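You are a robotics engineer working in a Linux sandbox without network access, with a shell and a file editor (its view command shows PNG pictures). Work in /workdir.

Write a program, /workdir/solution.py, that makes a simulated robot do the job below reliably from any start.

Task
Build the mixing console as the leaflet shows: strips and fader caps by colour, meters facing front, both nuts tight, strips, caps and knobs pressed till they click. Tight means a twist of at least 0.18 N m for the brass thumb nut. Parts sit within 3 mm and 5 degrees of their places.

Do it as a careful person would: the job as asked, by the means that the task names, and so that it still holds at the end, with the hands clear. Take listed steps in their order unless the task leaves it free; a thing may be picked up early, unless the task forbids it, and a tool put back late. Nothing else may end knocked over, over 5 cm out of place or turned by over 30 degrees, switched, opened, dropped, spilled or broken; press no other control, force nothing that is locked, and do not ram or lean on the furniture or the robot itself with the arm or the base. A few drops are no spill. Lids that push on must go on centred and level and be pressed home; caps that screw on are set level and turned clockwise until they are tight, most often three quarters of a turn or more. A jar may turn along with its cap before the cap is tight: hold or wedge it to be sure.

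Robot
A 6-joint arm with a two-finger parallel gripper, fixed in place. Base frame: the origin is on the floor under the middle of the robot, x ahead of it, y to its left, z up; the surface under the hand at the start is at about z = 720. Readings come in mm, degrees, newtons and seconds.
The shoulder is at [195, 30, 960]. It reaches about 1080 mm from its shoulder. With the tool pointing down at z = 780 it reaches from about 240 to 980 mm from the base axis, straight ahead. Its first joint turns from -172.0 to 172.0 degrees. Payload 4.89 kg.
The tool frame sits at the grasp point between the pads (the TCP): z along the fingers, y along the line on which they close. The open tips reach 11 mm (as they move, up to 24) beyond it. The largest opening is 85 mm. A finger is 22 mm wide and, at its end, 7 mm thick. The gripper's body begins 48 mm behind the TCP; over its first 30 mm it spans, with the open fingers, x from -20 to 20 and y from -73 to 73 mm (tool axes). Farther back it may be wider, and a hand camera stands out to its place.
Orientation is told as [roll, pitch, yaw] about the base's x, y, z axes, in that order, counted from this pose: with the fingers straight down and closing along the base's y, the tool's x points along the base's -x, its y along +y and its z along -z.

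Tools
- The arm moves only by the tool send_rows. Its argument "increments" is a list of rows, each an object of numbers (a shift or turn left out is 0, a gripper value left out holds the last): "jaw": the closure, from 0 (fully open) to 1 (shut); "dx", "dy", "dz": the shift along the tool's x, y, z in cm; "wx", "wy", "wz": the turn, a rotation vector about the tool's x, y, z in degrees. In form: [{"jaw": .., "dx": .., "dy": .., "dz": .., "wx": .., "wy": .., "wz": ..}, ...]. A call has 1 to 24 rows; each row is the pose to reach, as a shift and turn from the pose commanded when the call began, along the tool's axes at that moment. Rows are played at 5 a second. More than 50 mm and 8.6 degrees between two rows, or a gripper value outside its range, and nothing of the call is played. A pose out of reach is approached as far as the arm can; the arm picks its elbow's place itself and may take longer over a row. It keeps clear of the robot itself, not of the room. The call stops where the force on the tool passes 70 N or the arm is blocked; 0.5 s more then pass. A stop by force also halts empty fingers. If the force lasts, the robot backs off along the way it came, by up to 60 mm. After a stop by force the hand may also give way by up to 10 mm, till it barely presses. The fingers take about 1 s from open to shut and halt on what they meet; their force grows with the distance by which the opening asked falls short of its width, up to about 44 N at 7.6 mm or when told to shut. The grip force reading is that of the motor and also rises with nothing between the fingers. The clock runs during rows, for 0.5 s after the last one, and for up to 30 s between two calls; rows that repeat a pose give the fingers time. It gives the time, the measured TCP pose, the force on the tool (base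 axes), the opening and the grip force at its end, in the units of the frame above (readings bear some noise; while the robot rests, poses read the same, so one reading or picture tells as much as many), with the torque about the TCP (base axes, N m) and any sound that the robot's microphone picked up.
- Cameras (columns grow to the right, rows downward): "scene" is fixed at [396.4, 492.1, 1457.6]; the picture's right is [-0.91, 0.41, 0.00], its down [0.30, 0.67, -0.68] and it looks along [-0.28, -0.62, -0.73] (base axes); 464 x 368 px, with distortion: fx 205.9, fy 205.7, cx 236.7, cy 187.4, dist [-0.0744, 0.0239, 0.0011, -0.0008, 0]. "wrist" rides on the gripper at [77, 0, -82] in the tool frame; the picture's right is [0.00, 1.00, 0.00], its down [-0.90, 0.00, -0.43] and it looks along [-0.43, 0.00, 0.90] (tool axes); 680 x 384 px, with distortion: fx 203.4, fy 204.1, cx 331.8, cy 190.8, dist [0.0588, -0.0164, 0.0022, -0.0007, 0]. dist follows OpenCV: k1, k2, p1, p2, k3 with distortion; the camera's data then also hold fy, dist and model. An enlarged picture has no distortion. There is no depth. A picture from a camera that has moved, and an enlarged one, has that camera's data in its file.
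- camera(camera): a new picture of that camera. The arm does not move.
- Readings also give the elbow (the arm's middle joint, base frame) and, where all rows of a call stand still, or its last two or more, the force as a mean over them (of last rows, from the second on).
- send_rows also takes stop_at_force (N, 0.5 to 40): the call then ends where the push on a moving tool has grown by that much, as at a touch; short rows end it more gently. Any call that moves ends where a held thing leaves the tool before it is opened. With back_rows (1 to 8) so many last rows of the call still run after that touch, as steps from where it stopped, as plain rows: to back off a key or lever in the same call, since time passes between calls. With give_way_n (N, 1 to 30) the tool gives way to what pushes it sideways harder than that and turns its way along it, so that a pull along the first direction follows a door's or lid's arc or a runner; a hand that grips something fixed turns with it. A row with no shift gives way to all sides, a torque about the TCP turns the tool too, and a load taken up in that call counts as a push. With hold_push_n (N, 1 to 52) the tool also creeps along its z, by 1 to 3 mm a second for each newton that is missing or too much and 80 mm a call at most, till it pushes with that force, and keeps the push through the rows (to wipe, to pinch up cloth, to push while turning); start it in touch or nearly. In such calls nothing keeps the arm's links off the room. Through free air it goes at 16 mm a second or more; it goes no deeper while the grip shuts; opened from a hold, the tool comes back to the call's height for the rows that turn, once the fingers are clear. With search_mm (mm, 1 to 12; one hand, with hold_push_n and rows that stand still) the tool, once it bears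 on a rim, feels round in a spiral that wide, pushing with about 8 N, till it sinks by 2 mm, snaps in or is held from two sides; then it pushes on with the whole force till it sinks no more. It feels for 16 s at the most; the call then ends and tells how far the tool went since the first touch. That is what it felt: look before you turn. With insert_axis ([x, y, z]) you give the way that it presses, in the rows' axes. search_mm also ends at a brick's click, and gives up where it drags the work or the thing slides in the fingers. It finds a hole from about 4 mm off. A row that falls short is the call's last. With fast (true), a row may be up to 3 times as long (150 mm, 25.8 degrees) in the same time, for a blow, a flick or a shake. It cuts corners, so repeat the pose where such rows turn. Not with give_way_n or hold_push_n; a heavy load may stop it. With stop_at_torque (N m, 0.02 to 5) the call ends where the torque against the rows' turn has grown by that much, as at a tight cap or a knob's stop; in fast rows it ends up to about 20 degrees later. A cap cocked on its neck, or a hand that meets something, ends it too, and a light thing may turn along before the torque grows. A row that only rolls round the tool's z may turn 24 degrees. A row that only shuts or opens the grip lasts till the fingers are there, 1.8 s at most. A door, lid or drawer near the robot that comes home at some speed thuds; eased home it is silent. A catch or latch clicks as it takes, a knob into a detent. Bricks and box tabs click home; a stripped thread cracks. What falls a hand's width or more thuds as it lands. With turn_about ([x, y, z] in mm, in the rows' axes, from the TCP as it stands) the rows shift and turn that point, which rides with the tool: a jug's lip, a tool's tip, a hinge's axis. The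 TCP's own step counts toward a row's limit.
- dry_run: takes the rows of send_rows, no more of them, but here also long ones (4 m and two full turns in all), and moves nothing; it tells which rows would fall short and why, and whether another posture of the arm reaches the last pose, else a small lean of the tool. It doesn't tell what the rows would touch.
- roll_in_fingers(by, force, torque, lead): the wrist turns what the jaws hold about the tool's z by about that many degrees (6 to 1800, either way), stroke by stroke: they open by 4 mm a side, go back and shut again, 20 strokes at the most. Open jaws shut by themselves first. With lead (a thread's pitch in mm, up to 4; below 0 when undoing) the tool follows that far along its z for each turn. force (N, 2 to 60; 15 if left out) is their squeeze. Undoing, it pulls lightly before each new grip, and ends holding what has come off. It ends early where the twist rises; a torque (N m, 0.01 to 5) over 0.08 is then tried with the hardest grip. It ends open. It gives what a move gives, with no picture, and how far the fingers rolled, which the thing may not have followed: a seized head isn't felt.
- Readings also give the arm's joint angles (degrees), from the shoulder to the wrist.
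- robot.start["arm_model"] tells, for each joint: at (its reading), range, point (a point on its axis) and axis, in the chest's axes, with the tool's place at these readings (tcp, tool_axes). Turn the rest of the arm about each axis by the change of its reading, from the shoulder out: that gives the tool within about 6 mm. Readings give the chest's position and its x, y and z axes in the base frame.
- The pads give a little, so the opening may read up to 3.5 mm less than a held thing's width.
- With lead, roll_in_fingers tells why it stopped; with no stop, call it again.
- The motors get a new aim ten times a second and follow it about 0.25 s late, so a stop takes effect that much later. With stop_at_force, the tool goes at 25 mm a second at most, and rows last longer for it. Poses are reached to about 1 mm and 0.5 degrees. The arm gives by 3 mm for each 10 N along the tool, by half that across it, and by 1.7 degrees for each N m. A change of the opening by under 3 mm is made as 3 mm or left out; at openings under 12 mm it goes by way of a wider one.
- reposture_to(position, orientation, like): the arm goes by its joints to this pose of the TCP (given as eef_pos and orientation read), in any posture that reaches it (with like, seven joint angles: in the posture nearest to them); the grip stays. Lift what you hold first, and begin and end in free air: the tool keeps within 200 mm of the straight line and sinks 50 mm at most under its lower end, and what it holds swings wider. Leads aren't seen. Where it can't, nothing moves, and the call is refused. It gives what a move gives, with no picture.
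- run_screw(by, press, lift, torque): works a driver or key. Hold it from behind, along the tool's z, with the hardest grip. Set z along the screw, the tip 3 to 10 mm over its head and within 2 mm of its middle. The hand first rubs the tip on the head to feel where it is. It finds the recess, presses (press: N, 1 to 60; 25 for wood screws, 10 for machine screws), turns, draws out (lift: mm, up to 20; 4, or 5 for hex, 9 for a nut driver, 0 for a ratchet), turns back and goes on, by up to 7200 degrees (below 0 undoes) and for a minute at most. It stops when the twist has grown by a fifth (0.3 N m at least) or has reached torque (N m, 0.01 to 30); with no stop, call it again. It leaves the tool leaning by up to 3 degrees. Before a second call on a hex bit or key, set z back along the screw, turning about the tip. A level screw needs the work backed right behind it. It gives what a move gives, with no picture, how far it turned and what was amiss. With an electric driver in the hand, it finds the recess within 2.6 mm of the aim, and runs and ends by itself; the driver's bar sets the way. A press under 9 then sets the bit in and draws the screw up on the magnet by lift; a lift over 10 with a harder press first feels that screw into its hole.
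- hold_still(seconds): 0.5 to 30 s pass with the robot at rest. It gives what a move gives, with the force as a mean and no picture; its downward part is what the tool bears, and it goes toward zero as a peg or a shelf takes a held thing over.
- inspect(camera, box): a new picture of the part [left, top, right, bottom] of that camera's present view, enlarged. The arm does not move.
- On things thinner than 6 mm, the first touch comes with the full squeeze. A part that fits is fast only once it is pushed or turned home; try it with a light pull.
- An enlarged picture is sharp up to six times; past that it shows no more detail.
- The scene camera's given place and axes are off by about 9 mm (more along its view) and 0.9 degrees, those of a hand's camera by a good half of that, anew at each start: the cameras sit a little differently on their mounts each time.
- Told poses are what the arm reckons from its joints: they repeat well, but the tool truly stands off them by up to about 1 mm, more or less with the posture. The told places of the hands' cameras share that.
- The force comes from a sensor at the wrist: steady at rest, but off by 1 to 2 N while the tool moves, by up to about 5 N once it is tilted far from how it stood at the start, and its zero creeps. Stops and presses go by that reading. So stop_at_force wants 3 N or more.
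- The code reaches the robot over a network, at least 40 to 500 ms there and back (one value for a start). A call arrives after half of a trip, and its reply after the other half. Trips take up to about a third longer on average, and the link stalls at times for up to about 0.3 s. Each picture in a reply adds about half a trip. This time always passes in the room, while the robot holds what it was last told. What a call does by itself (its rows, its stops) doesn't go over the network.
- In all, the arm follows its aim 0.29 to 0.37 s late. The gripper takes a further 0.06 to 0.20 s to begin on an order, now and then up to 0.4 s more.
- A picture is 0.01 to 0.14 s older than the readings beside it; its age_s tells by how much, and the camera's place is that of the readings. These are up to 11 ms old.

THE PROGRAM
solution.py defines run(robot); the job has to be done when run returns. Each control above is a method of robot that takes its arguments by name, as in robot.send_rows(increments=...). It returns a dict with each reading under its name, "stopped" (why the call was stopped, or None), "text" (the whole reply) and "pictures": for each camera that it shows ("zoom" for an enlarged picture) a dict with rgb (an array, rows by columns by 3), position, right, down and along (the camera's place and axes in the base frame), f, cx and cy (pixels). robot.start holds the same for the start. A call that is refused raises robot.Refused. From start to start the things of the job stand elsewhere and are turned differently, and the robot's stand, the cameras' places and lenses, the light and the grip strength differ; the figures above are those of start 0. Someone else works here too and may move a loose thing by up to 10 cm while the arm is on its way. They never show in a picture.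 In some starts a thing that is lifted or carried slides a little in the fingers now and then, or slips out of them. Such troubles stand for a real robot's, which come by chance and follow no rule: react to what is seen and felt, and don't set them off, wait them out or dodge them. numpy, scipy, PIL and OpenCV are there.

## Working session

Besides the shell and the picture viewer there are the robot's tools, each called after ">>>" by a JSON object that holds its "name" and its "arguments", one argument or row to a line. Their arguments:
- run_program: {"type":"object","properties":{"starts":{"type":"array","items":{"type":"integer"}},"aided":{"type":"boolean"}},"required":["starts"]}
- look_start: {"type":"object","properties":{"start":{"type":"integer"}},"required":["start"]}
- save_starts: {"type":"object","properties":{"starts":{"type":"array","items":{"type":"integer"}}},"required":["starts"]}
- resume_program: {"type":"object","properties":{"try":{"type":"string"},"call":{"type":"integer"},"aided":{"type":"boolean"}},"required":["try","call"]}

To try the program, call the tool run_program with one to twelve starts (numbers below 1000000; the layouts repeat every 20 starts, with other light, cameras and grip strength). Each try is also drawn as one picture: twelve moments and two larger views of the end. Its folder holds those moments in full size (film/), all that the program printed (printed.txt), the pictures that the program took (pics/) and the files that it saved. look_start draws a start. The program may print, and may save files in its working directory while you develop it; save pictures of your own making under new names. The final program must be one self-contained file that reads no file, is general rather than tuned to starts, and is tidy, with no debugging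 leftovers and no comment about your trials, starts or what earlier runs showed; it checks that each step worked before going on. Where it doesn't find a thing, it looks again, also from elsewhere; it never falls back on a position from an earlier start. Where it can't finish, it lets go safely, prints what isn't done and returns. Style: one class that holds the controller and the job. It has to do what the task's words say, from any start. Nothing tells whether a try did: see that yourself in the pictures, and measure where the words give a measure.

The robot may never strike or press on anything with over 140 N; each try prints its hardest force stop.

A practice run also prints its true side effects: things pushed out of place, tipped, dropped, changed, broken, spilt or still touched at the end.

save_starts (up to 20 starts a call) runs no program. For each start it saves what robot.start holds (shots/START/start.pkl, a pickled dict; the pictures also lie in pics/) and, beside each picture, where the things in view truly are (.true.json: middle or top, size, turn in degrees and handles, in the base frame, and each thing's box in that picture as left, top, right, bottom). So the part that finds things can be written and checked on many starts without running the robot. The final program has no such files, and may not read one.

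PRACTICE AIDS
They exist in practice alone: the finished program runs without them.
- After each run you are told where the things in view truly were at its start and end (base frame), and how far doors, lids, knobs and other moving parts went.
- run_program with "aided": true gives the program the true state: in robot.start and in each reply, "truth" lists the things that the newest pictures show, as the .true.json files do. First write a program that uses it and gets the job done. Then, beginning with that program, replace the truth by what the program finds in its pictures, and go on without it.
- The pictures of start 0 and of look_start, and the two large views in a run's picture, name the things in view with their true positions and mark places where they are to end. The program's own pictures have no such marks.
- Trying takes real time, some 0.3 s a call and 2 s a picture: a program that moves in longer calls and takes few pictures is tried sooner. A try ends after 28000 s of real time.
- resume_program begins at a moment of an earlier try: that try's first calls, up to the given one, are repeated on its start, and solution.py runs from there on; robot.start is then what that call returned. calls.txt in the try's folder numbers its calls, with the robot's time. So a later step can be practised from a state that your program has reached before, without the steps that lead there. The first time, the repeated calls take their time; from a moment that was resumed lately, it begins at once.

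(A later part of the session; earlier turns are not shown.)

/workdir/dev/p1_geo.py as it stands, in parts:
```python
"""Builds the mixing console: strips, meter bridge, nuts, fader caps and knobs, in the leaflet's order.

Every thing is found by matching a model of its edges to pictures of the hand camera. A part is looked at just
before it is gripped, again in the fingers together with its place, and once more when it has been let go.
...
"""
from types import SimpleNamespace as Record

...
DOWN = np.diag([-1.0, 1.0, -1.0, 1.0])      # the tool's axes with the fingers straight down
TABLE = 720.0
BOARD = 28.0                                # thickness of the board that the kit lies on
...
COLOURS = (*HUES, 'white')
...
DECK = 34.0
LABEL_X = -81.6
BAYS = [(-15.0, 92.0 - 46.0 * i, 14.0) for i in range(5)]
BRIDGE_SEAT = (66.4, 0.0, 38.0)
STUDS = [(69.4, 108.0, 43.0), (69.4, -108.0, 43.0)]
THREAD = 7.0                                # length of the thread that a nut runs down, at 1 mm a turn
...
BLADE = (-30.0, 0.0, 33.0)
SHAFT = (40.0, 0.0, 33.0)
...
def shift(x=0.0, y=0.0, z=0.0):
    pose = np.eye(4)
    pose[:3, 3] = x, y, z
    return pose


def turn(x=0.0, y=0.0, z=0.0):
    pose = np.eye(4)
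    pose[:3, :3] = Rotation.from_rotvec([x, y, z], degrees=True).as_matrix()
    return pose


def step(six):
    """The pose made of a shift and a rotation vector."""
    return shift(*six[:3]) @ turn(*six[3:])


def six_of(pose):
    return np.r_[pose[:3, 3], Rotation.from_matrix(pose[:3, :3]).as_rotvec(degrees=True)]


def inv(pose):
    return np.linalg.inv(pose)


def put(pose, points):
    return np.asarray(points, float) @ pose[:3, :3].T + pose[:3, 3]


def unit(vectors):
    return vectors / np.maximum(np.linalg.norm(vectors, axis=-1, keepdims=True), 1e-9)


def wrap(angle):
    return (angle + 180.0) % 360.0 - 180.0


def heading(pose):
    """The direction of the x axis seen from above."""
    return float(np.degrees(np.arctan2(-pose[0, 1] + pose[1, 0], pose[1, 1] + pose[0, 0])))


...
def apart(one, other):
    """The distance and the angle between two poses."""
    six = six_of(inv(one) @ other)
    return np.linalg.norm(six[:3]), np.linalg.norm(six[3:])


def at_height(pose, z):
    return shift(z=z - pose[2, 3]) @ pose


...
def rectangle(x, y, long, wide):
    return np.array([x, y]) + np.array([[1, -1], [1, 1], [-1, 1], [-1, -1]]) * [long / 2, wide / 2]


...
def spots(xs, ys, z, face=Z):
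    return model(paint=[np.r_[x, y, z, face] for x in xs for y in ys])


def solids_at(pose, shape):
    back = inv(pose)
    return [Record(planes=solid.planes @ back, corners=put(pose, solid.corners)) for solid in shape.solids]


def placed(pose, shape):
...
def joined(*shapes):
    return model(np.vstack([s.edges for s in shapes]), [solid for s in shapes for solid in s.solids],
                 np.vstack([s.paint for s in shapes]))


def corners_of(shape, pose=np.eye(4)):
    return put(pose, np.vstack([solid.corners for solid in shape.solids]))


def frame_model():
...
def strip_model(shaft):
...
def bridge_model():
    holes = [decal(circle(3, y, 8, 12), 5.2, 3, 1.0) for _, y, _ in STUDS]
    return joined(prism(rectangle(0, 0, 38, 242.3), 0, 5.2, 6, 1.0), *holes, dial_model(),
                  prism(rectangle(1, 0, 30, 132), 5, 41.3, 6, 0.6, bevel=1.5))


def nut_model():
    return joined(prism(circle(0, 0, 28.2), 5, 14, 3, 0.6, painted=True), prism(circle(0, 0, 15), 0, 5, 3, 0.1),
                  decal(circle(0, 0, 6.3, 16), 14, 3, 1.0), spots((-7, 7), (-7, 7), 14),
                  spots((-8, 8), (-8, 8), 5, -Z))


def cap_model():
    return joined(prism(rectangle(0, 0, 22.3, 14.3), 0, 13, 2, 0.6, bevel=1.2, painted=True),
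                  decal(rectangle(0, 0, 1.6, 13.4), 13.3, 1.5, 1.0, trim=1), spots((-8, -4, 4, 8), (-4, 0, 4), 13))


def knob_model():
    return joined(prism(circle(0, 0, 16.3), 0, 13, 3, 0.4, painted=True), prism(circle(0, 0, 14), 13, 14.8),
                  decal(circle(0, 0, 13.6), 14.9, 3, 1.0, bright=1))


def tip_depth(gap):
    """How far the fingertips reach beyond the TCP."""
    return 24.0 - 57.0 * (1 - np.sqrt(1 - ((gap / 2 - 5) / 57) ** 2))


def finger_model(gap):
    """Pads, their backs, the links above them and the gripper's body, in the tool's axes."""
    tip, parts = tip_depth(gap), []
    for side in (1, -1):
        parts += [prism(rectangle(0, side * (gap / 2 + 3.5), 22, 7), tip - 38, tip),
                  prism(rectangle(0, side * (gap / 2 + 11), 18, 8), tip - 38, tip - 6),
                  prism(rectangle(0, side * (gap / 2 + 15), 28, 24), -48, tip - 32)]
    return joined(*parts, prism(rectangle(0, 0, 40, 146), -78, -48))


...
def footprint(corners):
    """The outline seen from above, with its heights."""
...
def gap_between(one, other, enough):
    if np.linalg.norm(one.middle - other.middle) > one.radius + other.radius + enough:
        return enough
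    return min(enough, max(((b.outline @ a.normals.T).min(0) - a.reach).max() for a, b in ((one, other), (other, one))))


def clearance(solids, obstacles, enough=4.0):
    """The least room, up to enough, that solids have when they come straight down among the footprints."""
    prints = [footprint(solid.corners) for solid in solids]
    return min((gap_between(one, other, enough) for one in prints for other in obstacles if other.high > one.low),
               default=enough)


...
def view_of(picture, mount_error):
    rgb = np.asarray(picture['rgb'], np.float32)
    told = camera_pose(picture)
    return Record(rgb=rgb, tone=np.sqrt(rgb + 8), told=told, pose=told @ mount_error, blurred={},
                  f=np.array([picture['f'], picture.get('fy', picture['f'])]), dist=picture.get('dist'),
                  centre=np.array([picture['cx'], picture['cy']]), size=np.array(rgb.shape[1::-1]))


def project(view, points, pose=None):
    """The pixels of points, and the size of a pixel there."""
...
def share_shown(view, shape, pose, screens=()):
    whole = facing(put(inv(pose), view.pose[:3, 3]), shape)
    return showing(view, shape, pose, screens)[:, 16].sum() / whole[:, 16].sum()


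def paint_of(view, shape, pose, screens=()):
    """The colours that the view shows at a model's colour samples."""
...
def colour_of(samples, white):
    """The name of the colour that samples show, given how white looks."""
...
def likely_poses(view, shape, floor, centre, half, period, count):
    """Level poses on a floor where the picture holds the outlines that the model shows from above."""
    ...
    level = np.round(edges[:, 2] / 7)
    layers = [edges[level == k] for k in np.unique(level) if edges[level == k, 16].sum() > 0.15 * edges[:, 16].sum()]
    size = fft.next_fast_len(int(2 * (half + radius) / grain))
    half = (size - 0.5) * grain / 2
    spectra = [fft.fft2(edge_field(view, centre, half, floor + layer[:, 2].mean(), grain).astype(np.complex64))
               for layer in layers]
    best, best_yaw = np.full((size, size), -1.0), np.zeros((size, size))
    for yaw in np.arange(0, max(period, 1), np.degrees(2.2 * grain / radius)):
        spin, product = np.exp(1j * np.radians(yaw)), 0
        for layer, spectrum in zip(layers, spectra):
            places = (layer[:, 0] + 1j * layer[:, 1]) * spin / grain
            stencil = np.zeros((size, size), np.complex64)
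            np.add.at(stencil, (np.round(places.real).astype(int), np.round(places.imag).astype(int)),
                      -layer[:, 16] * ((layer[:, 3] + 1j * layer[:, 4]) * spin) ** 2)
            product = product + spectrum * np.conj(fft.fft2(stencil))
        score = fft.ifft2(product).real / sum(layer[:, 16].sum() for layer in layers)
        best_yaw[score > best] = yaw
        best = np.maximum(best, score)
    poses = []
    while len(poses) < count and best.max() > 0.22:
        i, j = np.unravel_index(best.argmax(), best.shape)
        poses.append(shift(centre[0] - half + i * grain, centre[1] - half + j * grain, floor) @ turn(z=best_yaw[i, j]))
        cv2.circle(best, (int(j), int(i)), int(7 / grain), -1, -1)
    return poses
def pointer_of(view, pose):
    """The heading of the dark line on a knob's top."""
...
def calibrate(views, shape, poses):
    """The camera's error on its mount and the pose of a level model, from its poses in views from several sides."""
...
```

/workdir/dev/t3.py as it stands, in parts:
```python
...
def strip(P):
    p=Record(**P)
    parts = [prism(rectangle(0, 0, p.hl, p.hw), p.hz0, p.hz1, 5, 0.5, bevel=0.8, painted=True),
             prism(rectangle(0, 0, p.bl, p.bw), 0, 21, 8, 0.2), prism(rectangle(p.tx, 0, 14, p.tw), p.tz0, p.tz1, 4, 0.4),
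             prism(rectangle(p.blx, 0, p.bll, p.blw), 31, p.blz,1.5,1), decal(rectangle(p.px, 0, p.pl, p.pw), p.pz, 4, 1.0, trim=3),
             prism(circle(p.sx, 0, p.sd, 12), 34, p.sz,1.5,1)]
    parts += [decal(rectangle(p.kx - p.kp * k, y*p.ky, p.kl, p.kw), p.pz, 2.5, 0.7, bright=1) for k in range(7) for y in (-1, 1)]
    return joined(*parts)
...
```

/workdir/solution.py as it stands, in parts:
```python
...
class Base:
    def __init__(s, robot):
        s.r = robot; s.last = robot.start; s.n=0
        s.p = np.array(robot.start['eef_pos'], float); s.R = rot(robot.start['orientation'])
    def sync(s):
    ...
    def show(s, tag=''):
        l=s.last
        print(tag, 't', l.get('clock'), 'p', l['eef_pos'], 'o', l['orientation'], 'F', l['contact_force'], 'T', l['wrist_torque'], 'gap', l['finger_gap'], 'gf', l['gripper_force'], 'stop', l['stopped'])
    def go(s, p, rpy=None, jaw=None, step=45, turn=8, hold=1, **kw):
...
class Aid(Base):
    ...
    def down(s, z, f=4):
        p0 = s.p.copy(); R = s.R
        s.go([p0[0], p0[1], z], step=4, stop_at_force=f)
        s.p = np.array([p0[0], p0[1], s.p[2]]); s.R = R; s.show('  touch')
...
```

```bash
cd /workdir; cat > dev/p2_job.py <<'E'


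# ---------------------------------------------------------------- the kit

def grips(width, tips, yaws, offsets=(0,), cost=0.0):
    """Ways to hold a part across a width, with the fingertips at a height over its foot."""
    return [Record(width=width, cost=cost + 0.6 * abs(along),
                   pose=turn(z=yaw) @ shift(along, 0, tips + tip_depth(width)) @ DOWN)
            for yaw in yaws for along in offsets]


def kit():
    """The kinds of parts. period is the turn after which one looks the same, twin a pose that looks much like it,
    spins the turns in which it may be seated (with a cost), and entry the height at which it meets its place."""
    around = range(0, 360, 30)
    return {
        'strip': Record(shape=strip_model(False), period=360, twin=shift(-40) @ turn(z=180), spins={0: 0}, entry=20,
                        push=26, grips=grips(32, 25.2, (0, 180), (0, 12, -12, 24, -24, 36, -36))),
        'bridge': Record(shape=bridge_model(), period=360, twin=turn(z=180), spins={0: 0}, entry=21,
                         push=8, grips=grips(30, 24, (90, -90), (0, 10, -10, 20, -20))),
        'nut': Record(shape=nut_model(), period=0, twin=None, spins=dict.fromkeys(around, 0), entry=16,
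                      push=6, grips=grips(28, 5.5, around)),
        'cap': Record(shape=cap_model(), period=180, twin=None, spins={0: 0, 180: 0}, entry=9, push=18,
                      grips=grips(14, 3.5, (0, 180), (0, 5, -5)) + grips(22, 3.5, (90, -90), (0, 5, -5), 12)),
        'knob': Record(shape=knob_model(), period=0, twin=None, spins={a: 40 * (a > 0) for a in around}, entry=11,
                       push=20, grips=grips(16, 3.5, around)),
    }


def steps_of(labels):
    """The leaflet's steps for the bays' colours; each is a list of parts, whose order is free."""
    kinds = kit()

    def part(name, kind, seat, colour=None, host=None, shape=None):
        return Record(name=name, sort=kind, kind=kinds[kind], shape=shape or kinds[kind].shape, colour=colour,
                      host=host, seat=shift(*seat), pose=None, last=None, seated=None, done=False)

    strips = [part(f'{colour} strip', 'strip', bay, colour, shape=strip_model(colour != 'white'))
              for colour, bay in zip(labels, BAYS)]
    return [strips, [part('meter bridge', 'bridge', BRIDGE_SEAT)],
            [part(f'{side} nut', 'nut', stud) for side, stud in zip(('left', 'right'), STUDS)],
            [part(f'{strip.colour} fader cap', 'cap', BLADE, strip.colour, strip) for strip in strips],
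            [part(f'knob of the {strip.name}', 'knob', SHAFT, None, strip) for strip in strips
             if strip.colour != 'white']]


# ---------------------------------------------------------------- the job

class ConsoleBuilder:
    """Drives the arm, keeps track of where the things are and builds the console.

    A setback is raised as a RuntimeError; the part is then looked for anew and tried again.
    """
    TRIES = 8
    SEEN = 0.6                              # the agreement of edges from which a thing counts as seen
    WRIST = 168.0                           # how far the last joint is turned at the most
    LOOK_REACH = 850.0

    def __init__(self, robot):
        self.robot = robot
        self.heard = ''
        self.note(robot.start)
        self.aim = self.tool                # the pose that the arm was last told
        arm, chest = robot.start['arm_model'], shift(*robot.start['chest position'])
        chest[:3, :3] = np.transpose(robot.start['chest axes'])
        self.pillar = put(chest, arm['point'][0])[:2]
        self.side_step = (np.array(arm['tcp']) - arm['point'][0]) @ arm['axis'][1]
        self.mount_error = np.eye(4)
        self.lens = view_of(robot.start['pictures']['wrist'], self.mount_error)
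        self.mount = inv(self.tool) @ self.lens.told
        self.white = np.full(3, 220.0)
        self.frame_shape = frame_model()
        self.frame = None
        self.floor = TABLE + BOARD
        self.steps, self.parts = [], []
        self.held = None                    # the part in the fingers, its grip and its pose in the tool's axes

    # ------------------------------------------------------------ the arm

    def note(self, reply):
        self.tool = shift(*reply['eef_pos'])
        self.tool[:3, :3] = Rotation.from_euler('xyz', reply['orientation'], degrees=True).as_matrix() @ DOWN[:3, :3]
        self.gap = reply['finger_gap']
        self.heard += ''.join(line for line in reply['text'].splitlines() if line.startswith('heard'))
        return reply

    def send(self, rows, **options):
        reply = self.note(self.robot.send_rows(increments=rows, **options))
        if self.held and ('left the tool' in reply['text'] or self.gap < self.held.grip.width - 5):
            self.aim = self.tool
            self.lose(self.held.part, self.tool)
            self.held = None
            raise RuntimeError('it slipped out of the fingers')
        return reply

    def swing(self, pose):
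        """The heading at which the hand's last joint stands at zero when the hand is at this place."""
        x, y = pose[:2, 3] - self.pillar
        return np.degrees(np.arctan2(y, x) - np.arcsin(min(self.side_step / np.hypot(x, y), 1.0)))

    def wrist_at(self, pose):
        return wrap(heading(pose @ DOWN) - self.swing(pose))

    def way(self, start, goal, pace):
        """Poses along a straight line, turning the way that the last joint allows."""
        yaws = [self.swing(pose) + self.wrist_at(pose) for pose in (start, goal)]
        tilts = [six_of(turn(z=-yaw) @ pose @ DOWN)[3:] for yaw, pose in zip(yaws, (start, goal))]
        one, other = (np.r_[pose[:3, 3], yaw, tilt] for pose, yaw, tilt in zip((start, goal), yaws, tilts))
        change = other - one
        count = int(max(np.linalg.norm(change[:3]) / pace, (abs(change[3]) + np.linalg.norm(change[4:])) / 8)) + 1
        return [shift(*at[:3]) @ turn(z=at[3]) @ turn(*at[4:]) @ DOWN for at in np.linspace(one, other, count + 1)[1:]]

    def move(self, goal, gap=None, pace=40.0, touch=None):
        """Goes straight to a pose, by pace mm a row. Returns False if a touch of that force ended it."""
        poses = self.way(self.aim, goal, pace)
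        options = {'stop_at_force': touch} if touch else {}
        jaw = {} if gap is None else {'jaw': float(np.clip(1 - gap / 85, 0, 1))}
        for first in range(0, len(poses), 20):
            leg = poses[first:first + 20]
            sixes = [six_of(inv(self.aim) @ pose) / [10, 10, 10, 1, 1, 1] for pose in (*leg, leg[-1])]
            reply = self.send([dict(zip(('dx', 'dy', 'dz', 'wx', 'wy', 'wz'), map(float, six)), **jaw)
                               for six in sixes], **options)
            if reply['stopped'] or 'out of reach' in reply['text']:
                self.aim = self.tool
                if touch and reply['stopped']:
                    return False
                raise RuntimeError(f"the arm fell short ({reply['stopped'] or 'out of reach'})")
            self.aim = leg[-1]
        if not touch:
            lag = six_of(inv(self.aim) @ self.tool)
            self.aim = self.aim @ step(lag * (0.35 if np.abs(lag).max() < 0.8 else 1.0))
        return True

    def rise(self, height):
        """Draws the hand straight back, out of any touch."""
        count = int(height / 15) + 1
        self.send([{'dz': -height / 10 * min(k / count, 1)} for k in range(1, count + 2)])
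        self.aim = self.tool

    def jaws(self, gap):
        self.send([{'jaw': float(np.clip(1 - gap / 85, 0, 1))}])

    def press(self, force, rows=5, **options):
        self.send([{'dz': 0.0}] * rows, hold_push_n=force, **options)
        self.aim = self.tool

    def safe_height(self, poses, gap, margin=12.0):
        """The lowest height of the TCP at which the hand and its load clear everything along these poses."""
        solids = list(finger_model(gap).solids)
        if self.held:
            solids += solids_at(self.held.pose, self.held.part.shape)
        poses, obstacles = [at_height(pose, 0) for pose in poses], self.obstacles()
        sweeps = [footprint(np.vstack([put(pose, solid.corners) for pose in poses])) for solid in solids]
        return margin + max(max((other.high for other in obstacles if gap_between(sweep, other, margin) < margin),
                                default=self.floor) - sweep.low for sweep in sweeps)

    def travel(self, goal, gap=None):
        """Goes to a pose over the top of whatever is in the way."""
        height = self.safe_height([self.aim, *self.way(self.aim, goal, 100)], max(self.gap, gap or 0))
        if not self.held:
            height = max(height, self.floor + 110)
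        if self.aim[2, 3] < height - 3:
            self.move(at_height(self.aim, height), pace=25)
        self.move(at_height(goal, max(height, goal[2, 3])), gap)
        if goal[2, 3] < height:
            if not self.move(goal, pace=5, touch=8) if self.held else not self.move(goal, pace=25):
                raise RuntimeError('something stood in the way')

    # ------------------------------------------------------------ the things

    def standing(self, but=None):
        carried = self.held and self.held.part
        return [part for part in self.parts if part.pose is not None and part is not but and part is not carried]

    def solids(self, but=None):
        solids = [] if self.frame is None else solids_at(self.frame, self.frame_shape)
        return solids + [solid for part in self.standing(but) for solid in solids_at(part.pose, part.shape)]

    def obstacles(self, but=None):
        return [footprint(solid.corners) for solid in self.solids(but)]

    def hand_solids(self, but=None):
        solids = solids_at(self.tool, finger_model(self.gap))
        if self.held and self.held.part is not but:
            solids += solids_at(self.tool @ self.held.pose, self.held.part.shape)
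        return solids

    def screens(self, part):
        return self.hand_solids(part) + self.solids(part)

    def set_frame(self, pose):
        self.frame = pose
        for part in self.parts:
            if part.seated is not None:
                part.pose = pose @ part.seated

    def seat_of(self, part):
        return (part.host.pose if part.host else self.frame) @ part.seat

    def lose(self, part, near=None):
        part.last = part.pose if near is None else near
        part.pose, part.seated, part.done = None, None, False

    # ------------------------------------------------------------ seeing

    def snap(self, points, margin=10.0):
        """An enlarged picture of the hand camera that holds these points as far as it can."""
        pixels, grain = project(self.lens, np.asarray(points), self.tool @ self.mount @ self.mount_error)
        size, spare = self.lens.size, margin / np.median(grain)
        low, high = np.clip(pixels.min(0) - spare, 0, size), np.clip(pixels.max(0) + spare, 0, size)
        extent = size * np.clip(((high - low) / size).max(), 1 / 6, 1)
        corner = np.clip((low + high - extent) / 2, 0, size - extent)
        reply = self.robot.inspect(camera='wrist', box=[int(round(v)) for v in (*corner, *(corner + extent))])
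        return view_of(reply['pictures']['zoom'], self.mount_error)

    def look_at(self, point, half, distance=290.0, yaw=0.0, tilt=9.0):
        """Brings the camera over a point and takes a picture of a patch around it."""
        hand = turn(z=yaw) @ turn(y=tilt) @ DOWN
        eye = np.asarray(point) - distance * put(hand, (-0.2, 0, 0.98))
        hand[:3, 3] = eye - put(hand, self.mount[:3, 3])
        out = hand[:2, 3] - self.pillar
        hand[:2, 3] -= unit(out) * max(np.linalg.norm(out) - self.LOOK_REACH, 0)
        self.travel(hand, None if self.held else 85)
        patch = np.c_[rectangle(0, 0, 2 * half[0], 2 * half[1]), np.zeros(4)]
        return self.snap(put(shift(*point) @ turn(z=yaw), patch), 0)

    def console_shape(self):
        return joined(self.frame_shape, *(placed(part.seated, part.shape) for part in self.parts
                                          if part.seated is not None))

    def search_frame(self, view, centre, half):
        """The frame's pose in a view, wherever it stands near the centre, or None."""
        shape, screens = self.console_shape(), self.hand_solids()
        found = [fit([view], shape, guess, (8, 8, 15, 0, 0, 4), screens, reaches=(8, 5, 3, 2, 1))
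                 for guess in likely_poses(view, shape, self.floor, centre, half, 360, 4)]
        pose, quality = max(found, key=lambda pair: pair[1], default=(None, 0))
        return pose if quality > 0.7 and share_shown(view, shape, pose) > 0.9 else None

    def find_frame(self):
        places = [(560, -150), (560, 200), (560, -500), (780, -150), (350, -350), (350, 350)]
        for x, y in places if self.frame is None else [self.frame[:2, 3], *places]:
            view = self.look_at((x, y, self.floor), (220, 380), 420)
            pose = self.search_frame(view, (x, y), 380)
            if pose is not None:
                return self.set_frame(pose)
        raise RuntimeError('the console frame is not to be seen')

    def calibrate_camera(self):
        """Measures how the hand camera sits on its mount, and reads the bays' labels."""
        views, poses = [], []
        for yaw, tilt in ((0, 12), (0, -20), (60, -8), (110, 10), (-50, 5), (-110, -8)):
            view = self.look_at(put(self.frame, (0, 0, 25)), (105, 150), 250, heading(self.frame) + yaw, tilt)
            pose, quality = fit([view], self.frame_shape, self.frame, (20, 20, 20, 3, 3, 5), self.hand_solids(),
                                reaches=(10, 7, 4, 2.5, 1.5, 0.8))
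            if quality > self.SEEN:
                views.append(view)
                poses.append(pose)
        if len(views) < 5:
            raise RuntimeError('the console frame is not where it was')
        mount_error, frame, error = calibrate(views, self.frame_shape, poses)
        labels = [paint_of(views[0], spots((LABEL_X - 4, LABEL_X + 4), (y - 13, y - 12, y + 12, y + 13), DECK),
                           poses[0]) for _, y, _ in BAYS]
        if error > 0.5 or min(map(len, labels)) < 4:
            raise RuntimeError('the views of the console frame do not agree')
        self.mount_error, self.frame, self.floor = mount_error, frame, frame[2, 3]
        self.white = max((np.median(samples, 0) for samples in labels), key=np.min)
        colours = [colour_of(samples, self.white) for samples in labels]
        if set(colours) != set(COLOURS):
            raise RuntimeError('the labels cannot be read')
        return colours

    def settle(self, view, part, guess):
        """The pose of a loose part near a guess, how well it agrees, and the share of it that shows."""
        screens, kind = self.screens(part), part.kind
        best = None
        for start in [guess] if kind.twin is None else [guess, guess @ kind.twin]:
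            pose, quality = fit([view], part.shape, start, (4, 4, 0, 0, 0, 6 * (kind.period > 0)), screens)
            share = share_shown(view, part.shape, pose, screens)
            found = Record(pose=pose, quality=quality, share=share, evidence=share * (quality - 0.55),
                           colour=colour_of(paint_of(view, part.shape, pose, screens), self.white))
            if best is None or (quality > 0.55 and found.evidence > best.evidence):
                best = found
        if part.sort == 'knob':
            best.pose = shift(*best.pose[:3, 3]) @ turn(z=pointer_of(view, best.pose))
        return best

    def check_loose(self, view, target=None):
        """Updates the loose parts that a view shows, and forgets those that are no longer there."""
        for part in self.standing():
            if part.seated is not None:
                continue
            if part is target or share_shown(view, part.shape, part.pose, self.screens(part)) > 0.7:
                found = self.settle(view, part, part.pose)
                if found.quality > self.SEEN and part.colour in (None, found.colour):
                    part.pose = found.pose
                elif part is target or found.quality < 0.5:
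                    self.lose(part)

    def seek_lost(self, view, centre, half, floor):
        """Looks in a view for the parts whose places are not known."""
        for sort in dict.fromkeys(part.sort for part in self.parts):
            lost = [part for part in self.parts if part.sort == sort and part.pose is None]
            if not lost:
                continue
            kind = lost[0].kind
            count = 4 + 2 * sum(part.sort == sort for part in self.parts)
            founds = [self.settle(view, lost[0], guess)
                      for guess in likely_poses(view, kind.shape, floor, centre, half, kind.period, count)]
            for found in sorted(founds, key=lambda found: -found.evidence):
                taken = any(np.linalg.norm(other.pose[:3, 3] - found.pose[:3, 3]) < 11 for other in self.standing())
                owners = [part for part in lost if part.pose is None and part.colour in (None, found.colour)]
                if owners and not taken and found.quality > self.SEEN + 0.05 and found.share > 0.5:
                    owners[0].pose = found.pose

    def survey(self, point):
        view = self.look_at((*point[:2], self.floor + 15), (135, 200))
        self.check_loose(view)
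        self.seek_lost(view, point, 240, self.floor)

    def find(self, parts):
        """Looks around till the places of these parts are known."""
        places = [part.last[:2, 3] for part in parts if part.pose is None and part.last is not None]
        places += [put(self.frame, (x, y, 0))[:2] for x in (30, -100, 120) for y in (290, -290, 0, 480, -480)]
        for point in places:
            if all(part.pose is not None for part in parts):
                return
            self.survey(point)
        if any(part.pose is None for part in parts):
            raise RuntimeError('not everything is to be seen')

    def see_held(self, view):
        """Measures how the held part lies in the fingers."""
        held = self.held
        shape, screens = held.part.shape, self.screens(held.part)
        pivot = self.tool @ shift(z=tip_depth(held.grip.width) - 4)
        expected = self.tool @ held.pose
        pose, quality = fit([view], shape, expected, (0.8, 0.4, 0.3, 0.2, 0.4, 0.3), screens, pivot=pivot)
        if quality < 0.75 or apart(pose, expected)[0] > 1.2:
            for x, z, pitch in product((0, -4, 4), (0, 4), (0, -7, 7)):
                start = pivot @ shift(x, 0, z) @ turn(y=pitch) @ inv(pivot) @ expected
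                other, better = fit([view], shape, start, (4, 0.4, 4, 0.3, 8, 0.3), screens, pivot=pivot)
                if better > quality + 0.05:
                    pose, quality = other, better
        if quality < 0.5:
            raise RuntimeError('it is not seen in the fingers')
        held.pose = inv(self.tool) @ pose

    def see_place(self, view, part):
        """Measures where the place of a part is."""
        pivot = shift(*self.seat_of(part)[:3, 3])
        loose = [solid for other in self.standing() if other.seated is None
                 for solid in solids_at(other.pose, other.shape)]
        frame, quality = fit([view], self.console_shape(), self.frame, (3, 3, 0.4, 0, 0, 1),
                             self.hand_solids() + loose, pivot=pivot)
        if quality < 0.55:
            return False
        self.set_frame(frame)
        if part.host:
            pose, quality = fit([view], part.host.shape, part.host.pose, (1, 1, 0.3, 0, 0, 0.5),
                                self.screens(part.host), reaches=(1.2, 0.7), pivot=pivot)
            if quality > self.SEEN:
                part.host.pose = pose
        return True

    # ------------------------------------------------------------ handling

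    def plan(self, part):
        """The best way to take a part and to seat it, or None if its neighbours leave the fingers no room."""
        seat = self.seat_of(part)
        obstacles = self.obstacles(part)
        here, there = ([other for other in obstacles if np.linalg.norm(other.middle - pose[:2, 3]) < other.radius + 120]
                       for pose in (part.pose, seat))
        plans = []
        for grip in part.kind.grips:
            hand = part.pose @ grip.pose
            if abs(self.wrist_at(hand)) > self.WRIST:
                continue
            for spare, cost in ((10, 0), (4, 10)):
                room = clearance(solids_at(hand, finger_model(grip.width + spare)), here, 3.0)
                if room > 0.5:
                    break
            else:
                continue
            cost += grip.cost - 5 * room + 0.03 * abs(wrap(heading(hand @ DOWN)))
            for spin, extra in part.kind.spins.items():
                final = seat @ turn(z=spin) @ grip.pose
                room = clearance(solids_at(final, finger_model(grip.width + 4)), there, 2.0)
                if room > 0 and abs(self.wrist_at(final)) < self.WRIST:
                    extra += 0.1 * abs(wrap(heading(final @ DOWN) - heading(self.frame))) - 10 * room
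                    plans.append(Record(grip=grip, opening=grip.width + spare, spin=spin, cost=cost + extra))
        return min(plans, key=lambda plan: plan.cost, default=None)

    def approach(self, part):
        """Hovers over a part and looks at it from there, till it is seen to lie where the plan has it."""
        for _ in range(6):
            self.find([other for other in self.parts if other is part or (other.pose is None and other.last is not None)])
            plan = self.plan(part)
            if plan is None:
                raise RuntimeError('there is no room for the fingers')
            expected = part.pose
            hand = expected @ plan.grip.pose
            self.travel(at_height(hand, self.safe_height([hand], plan.opening, 9.0)), plan.opening)
            self.check_loose(self.snap(corners_of(part.shape, expected), 30), part)
            if part.pose is not None and np.all(np.array(apart(part.pose, expected)) < (3, 8)):
                return plan
        raise RuntimeError('it does not stay in its place')

    def pick(self, part):
        plan = self.approach(part)
        if not self.move(part.pose @ plan.grip.pose, pace=3, touch=5):
            raise RuntimeError('the fingers met something')
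        self.jaws(0)
        if abs(self.gap - plan.grip.width) > 2.5:
            self.jaws(plan.opening)
            raise RuntimeError('the fingers did not close on it')
        seen, pose = inv(self.tool) @ part.pose, inv(plan.grip.pose)
        pose[[0, 2], 3] = seen[[0, 2], 3]
        self.held = Record(part=part, grip=plan.grip, pose=pose, spin=plan.spin)

    def goal(self, height=0.0):
        """The pose of the hand at which the held part is at this height over its seat."""
        held = self.held
        return self.seat_of(held.part) @ shift(z=height) @ turn(z=held.spin) @ inv(held.pose)

    def height(self):
        """How far the held part is over its seat."""
        return (inv(self.seat_of(self.held.part)) @ self.tool @ self.held.pose)[2, 3]

    def line_up(self):
        """Holds the part over its place and measures the two against each other."""
        part = self.held.part
        for _ in range(3):
            self.travel(self.goal(part.kind.entry + 14))
            before = self.goal()
            points = np.vstack([corners_of(part.shape, self.tool @ self.held.pose), self.seat_of(part)[:3, 3]])
            view = self.snap(points, 35)
            self.see_held(view)
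            if not self.see_place(view, part):
                self.find_frame()
            elif np.all(np.array(apart(before, self.goal())) < (3, 2.5)):
                return
        raise RuntimeError('it cannot be lined up with its place')

    def enter(self):
        """Lowers the held part into or onto its place, feeling round for it if it stands on a rim."""
        entry = self.held.part.kind.entry
        self.move(self.goal(entry + 3), pace=6)
        self.move(self.goal(-1), pace=1.5, touch=4)
        if self.height() > entry - 3:
            self.press(10, search_mm=3)
        if self.height() > entry - 3:
            raise RuntimeError('it does not go into its place')

    def push_home(self):
        part = self.held.part
        for force in (part.kind.push, part.kind.push + 10):
            self.press(force, 6)
            home = self.height() < 1.5 and (part.sort == 'bridge' or 'snap' in self.heard)
            if home or part.sort == 'bridge':
                break
        self.press(2)
        if not home:
            raise RuntimeError('it does not go home')

    def screw_on(self):
        self.press(self.held.part.kind.push)
        if self.height() > THREAD + 1.5:
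            raise RuntimeError('it does not reach the thread')
        self.held = None
        for _ in range(6):
            reply = self.note(self.robot.roll_in_fingers(by=1800, force=15, torque=0.25, lead=1.0))
            self.aim = self.tool
            if 'rose to the torque' in reply['text']:
                return
        raise RuntimeError('it does not get tight')

    def let_go(self):
        width, self.held = self.held.grip.width, None
        self.jaws(width + 4)

    def confirm(self, part):
        """Looks whether a part that was let go sits in its place."""
        seat = self.frame @ part.seated
        view = self.snap(corners_of(part.shape, seat), 25)
        pose, quality = fit([view], part.shape, seat, (2, 2, 1, 1, 1, 2), self.screens(part))
        if quality < 0.5 or apart(pose, seat)[0] > 2 or apart(pose, seat)[1] > 3.5:
            raise RuntimeError('it is not seen in its place')

    def assemble(self, part):
        self.pick(part)
        self.line_up()
        self.heard = ''
        self.enter()
        seated = inv(self.frame) @ self.seat_of(part) @ turn(z=self.held.spin)
        if part.sort == 'nut':
            self.screw_on()
        else:
            self.push_home()
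            self.let_go()
        part.seated, part.pose = seated, self.frame @ seated
        self.rise(30)
        self.confirm(part)
        part.done = True

    def recover(self, part):
        """Gets the hand clear and empty after a setback."""
        self.rise(35)
        if self.held:
            hand = part.pose @ inv(self.held.pose)
            self.travel(shift(z=8) @ hand)
            self.move(shift(z=-6) @ hand, pace=1.5, touch=4)
            self.let_go()
            self.rise(35)

    def build(self):
        for attempt in range(3):
            try:
                self.find_frame()
                self.steps = steps_of(self.calibrate_camera())
                break
            except RuntimeError as setback:
                print(f'frame: {setback}')
        self.parts = [part for parts in self.steps for part in parts]
        self.find(self.parts)
        for parts in self.steps:
            for part in parts:
                for attempt in range(self.TRIES):
                    try:
                        self.assemble(part)
                        print(f'{part.name}: in place')
                        break
                    except RuntimeError as setback:
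                        print(f'{part.name}: {setback}')
                        if part.seated is not None:
                            break
                        self.recover(part)
                else:
                    return
        self.rise(100)


def run(robot):
    ConsoleBuilder(robot).build()
E
sed -i 's/^from types import SimpleNamespace as Record/from functools import lru_cache\nfrom itertools import product\nfrom types import SimpleNamespace as Record/; s/^def finger_model(gap):/@lru_cache\ndef finger_model(gap):/' dev/p1_geo.py
python3 - <<'E'
s=open('/workdir/dev/p1_geo.py').read()
s=s.replace("spin, product = np.exp(1j * np.radians(yaw)), 0","spin, total = np.exp(1j * np.radians(yaw)), 0").replace("product = product + spectrum","total = total + spectrum").replace("fft.ifft2(product)","fft.ifft2(total)")
open('/workdir/dev/p1_geo.py','w').write(s)
E
cat > dev/p3_dbg.py <<'E'


# ======== development only ========
import pickle as _pk, time as _tm, traceback as _tb
np.set_printoptions(precision=2, suppress=True, linewidth=200)
_B = ConsoleBuilder
_log = open('log.txt', 'w')
_S = Record(n=0, b=None, truth=[], clock=0, t0=_tm.time())
_print = print
def L(*a):
    _print(f'[{_S.clock:6.1f} c{_S.n}]', *a, file=_log, flush=True)
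def print(*a):
    L('>>>', *a)
    if 'in place' not in a[0] or 'not' in a[0]: _print(f'c{_S.n}', *a)
def _s(T): return None if T is None else np.r_[T[:3, 3], six_of(turn(z=-heading(T)) @ T)[3:5], heading(T)].round(2).tolist()
_STD = ('clock', 'eef_pos', 'orientation', 'contact_force', 'wrist_torque', 'finger_gap', 'gripper_force', 'joint angles', 'elbow', 'joints allow', 'chest', 'mean force')
class _Robot:
    def __init__(s, r): s._r = r; s.start = r.start; s.Refused = r.Refused; s.pics = 0
    def __getattr__(s, k):
        f = getattr(s._r, k)
        def g(**kw):
            r = f(**kw); _S.n += 1
            if r.get('truth'): _S.truth = r['truth']
            if 'eef_pos' in r:
                _S.clock = r['clock']; ex = ' | '.join(l for l in r['text'].split('\n') if l and not l.startswith(_STD))
                L('  ', k, {a: b for a, b in kw.items() if a != 'increments'} or '', r['eef_pos'], r['orientation'], 'F', r['contact_force'], 'g', r['finger_gap'], ex[:230])
            else:
                s.pics += 1; L('  ', k, 'pic', s.pics, kw.get('box'))
            return r
        return g
_fit = fit
def fit(views, shape, pose, freedom, *a, **k):
    p, q = _fit(views, shape, pose, freedom, *a, **k); _S.q = q; _S.qs = getattr(_S, 'qs', [])[-30:] + [round(q, 2)]
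    return p, q
def _wrap(name, after):
    f = getattr(_B, name)
    def g(s, *a, **k):
        _S.qs = []; pre = Record(held=s.held and s.held.pose.copy(), frame=s.frame, poses={p.name: p.pose for p in s.parts})
        r = None
        try:
            r = f(s, *a, **k); return r
        finally:
            try: after(s, pre, r, *a)
            except Exception as e: L('dbg', name, repr(e))
    setattr(_B, name, g)
def _changes(tag):
    def f(s, pre, r, *a):
        for p in s.parts:
            o = pre.poses[p.name]
            if p.pose is not o and (o is None or p.pose is None or len(a) > 1 and a[1] is p or apart(o, p.pose)[0] > 1): L(tag, p.name, _s(o), '->', _s(p.pose))
        L(tag, 'q', _S.qs)
    return f
_wrap('check_loose', _changes('check')); _wrap('seek_lost', _changes('seek'))
_wrap('find_frame', lambda s, pre, r: L('frame', _s(s.frame), _S.qs))
_wrap('calibrate_camera', lambda s, pre, r: L('calib', six_of(s.mount_error), _s(s.frame), r, s.white, _S.qs))
_wrap('see_held', lambda s, pre, r, v: L('HELD', s.held.part.name, six_of(s.held.pose @ inv(pre.held))[3:], (s.held.pose - pre.held)[:3, 3], _S.qs))
_wrap('see_place', lambda s, pre, r, v, p: L('PLACE', p.name, 'frame', _s(s.frame), 'seat', _s(s.seat_of(p)), 'nominal', _s(s.frame @ (p.host.seat if p.host else np.eye(4)) @ p.seat), _S.qs))
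_wrap('plan', lambda s, pre, r, p: L('plan', p.name, r and (r.grip.width, _s(p.pose @ r.grip.pose @ DOWN), r.opening, r.spin, round(r.cost, 1))))
_wrap('press', lambda s, pre, r, *a: s.held and L('pressed', a, 'height', round(s.height(), 2), 'off', six_of(inv(s.goal()) @ s.tool)))
_wrap('enter', lambda s, pre, r: s.held and L('ENTER', s.held.part.name, 'height', round(s.height(), 2), 'off', six_of(inv(s.goal()) @ s.tool)))
def _conf(s, pre, r, p): L('CONFIRM', p.name, six_of(inv(p.pose) @ _S.p), _S.qs)
_fit2 = fit
def fit(*a, **k):
    r = _fit2(*a, **k); _S.p = r[0]; return r
_wrap('confirm', _conf)
_snap = _B.snap
def _snap2(s, *a, **k):
    v = _snap(s, *a, **k)
    _pk.dump(dict(pic=s.robot.pics, rgb=v.rgb.astype(np.uint8), told=v.told, pose=v.pose, f=v.f, centre=v.centre, tool=s.tool, gap=s.gap, frame=s.frame, floor=s.floor, white=s.white,
                  parts={p.name: (p.pose, p.seated) for p in s.parts}, held=s.held and (s.held.part.name, s.held.pose)), open(f'v{s.robot.pics:03d}.pkl', 'wb'))
    return v
_B.snap = _snap2
_run = run
def run(robot):
    try: _run(_Robot(robot))
    except BaseException: L(_tb.format_exc()); _print(_tb.format_exc()[-900:])
    _print('clock', _S.clock, 'calls', _S.n, 'cpu', round(_tm.process_time()), 'real', round(_tm.time() - _S.t0))
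E
cat > dev/mk.sh <<'E'
#!/bin/bash
cd /workdir; if [ "$1" = final ]; then cat dev/p1_geo.py dev/p2_job.py > solution.py; else cat dev/p1_geo.py dev/p2_job.py dev/p3_dbg.py > solution.py; fi
python3 -m py_compile solution.py && wc -l solution.py
E
chmod +x dev/mk.sh; dev/mk.sh
```

```text
1146 solution.py
```

>>> {"name": "run_program", "arguments": {
  "starts": [0],
  "aided": true
}}

```text
start 0: the program ran to its end; ended at 1194 s after 559 calls; force stops 0; side effects: none; picture: runs/014_start0/film.png
truly, at the start (base frame, mm): meter bridge middle [747.0, -458.0, 769.0], turned -90.0 degrees; red channel strip middle [637.0, 115.0, 770.0], turned -90.0 degrees; yellow channel strip middle [649.0, 15.0, 770.0], turned -90.0 degrees; green channel strip middle [637.0, 215.0, 770.0], turned -90.0 degrees; blue channel strip middle [649.0, 65.0, 770.0], turned -90.0 degrees; white main strip middle [637.0, 165.0, 769.0], turned -90.0 degrees; brass thumb nut middle [682.0, -395.0, 755.0], turned -90.0 degrees; brass thumb nut middle [682.0, -465.0, 755.0], turned -90.0 degrees; red fader cap middle [565.0, -455.0, 754.0], turned -102.0 degrees; yellow fader cap middle [565.0, -355.0, 754.0], turned -96.0 degrees; green fader cap middle [565.0, -555.0, 754.0], turned -90.0 degrees; blue fader cap middle [565.0, -405.0, 754.0], turned -84.0 degrees; white fader cap middle [565.0, -505.0, 754.0], turned -78.0 degrees; gain knob middle [625.0, -360.0, 755.0], turned -90.0 degrees; gain knob middle [625.0, -410.0, 755.0], turned -40.0 degrees; gain knob middle [625.0, -460.0, 755.0], turned 10.0 degrees
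truly, at the end (base frame, mm): meter bridge middle [697.0, -170.0, 807.0], turned -90.0 degrees; red channel strip middle [623.0, -78.0, 784.0], turned -90.0 degrees; yellow channel strip middle [623.0, -124.0, 784.0], turned -90.0 degrees; green channel strip middle [623.0, -170.0, 784.0], turned -90.0 degrees; blue channel strip middle [623.0, -216.0, 784.0], turned -90.0 degrees; white main strip middle [623.0, -262.0, 783.0], turned -90.0 degrees; brass thumb nut middle [700.0, -278.0, 799.0], turned -109.0 degrees; brass thumb nut middle [699.0, -62.0, 799.0], turned -108.0 degrees; red fader cap middle [586.0, -78.0, 802.0], turned -89.0 degrees; yellow fader cap middle [586.0, -124.0, 802.0], turned -90.0 degrees; green fader cap middle [586.0, -170.0, 802.0], turned -89.0 degrees; blue fader cap middle [586.0, -216.0, 802.0], turned -90.0 degrees; white fader cap middle [586.0, -262.0, 802.0], turned -90.0 degrees; gain knob middle [656.0, -216.0, 803.0], turned -90.0 degrees; gain knob middle [656.0, -170.0, 803.0], turned -91.0 degrees; gain knob middle [656.0, -78.0, 803.0], turned -89.0 degrees
c117 meter bridge: it does not go home
c243 green fader cap: it does not stay in its place
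c282 green fader cap: it does not stay in its place
c321 green fader cap: it does not stay in its place
c358 green fader cap: it does not stay in its place
c397 green fader cap: it does not stay in its place
c434 green fader cap: it does not stay in its place
clock 1193.9 calls 559 cpu 44 real 702
```

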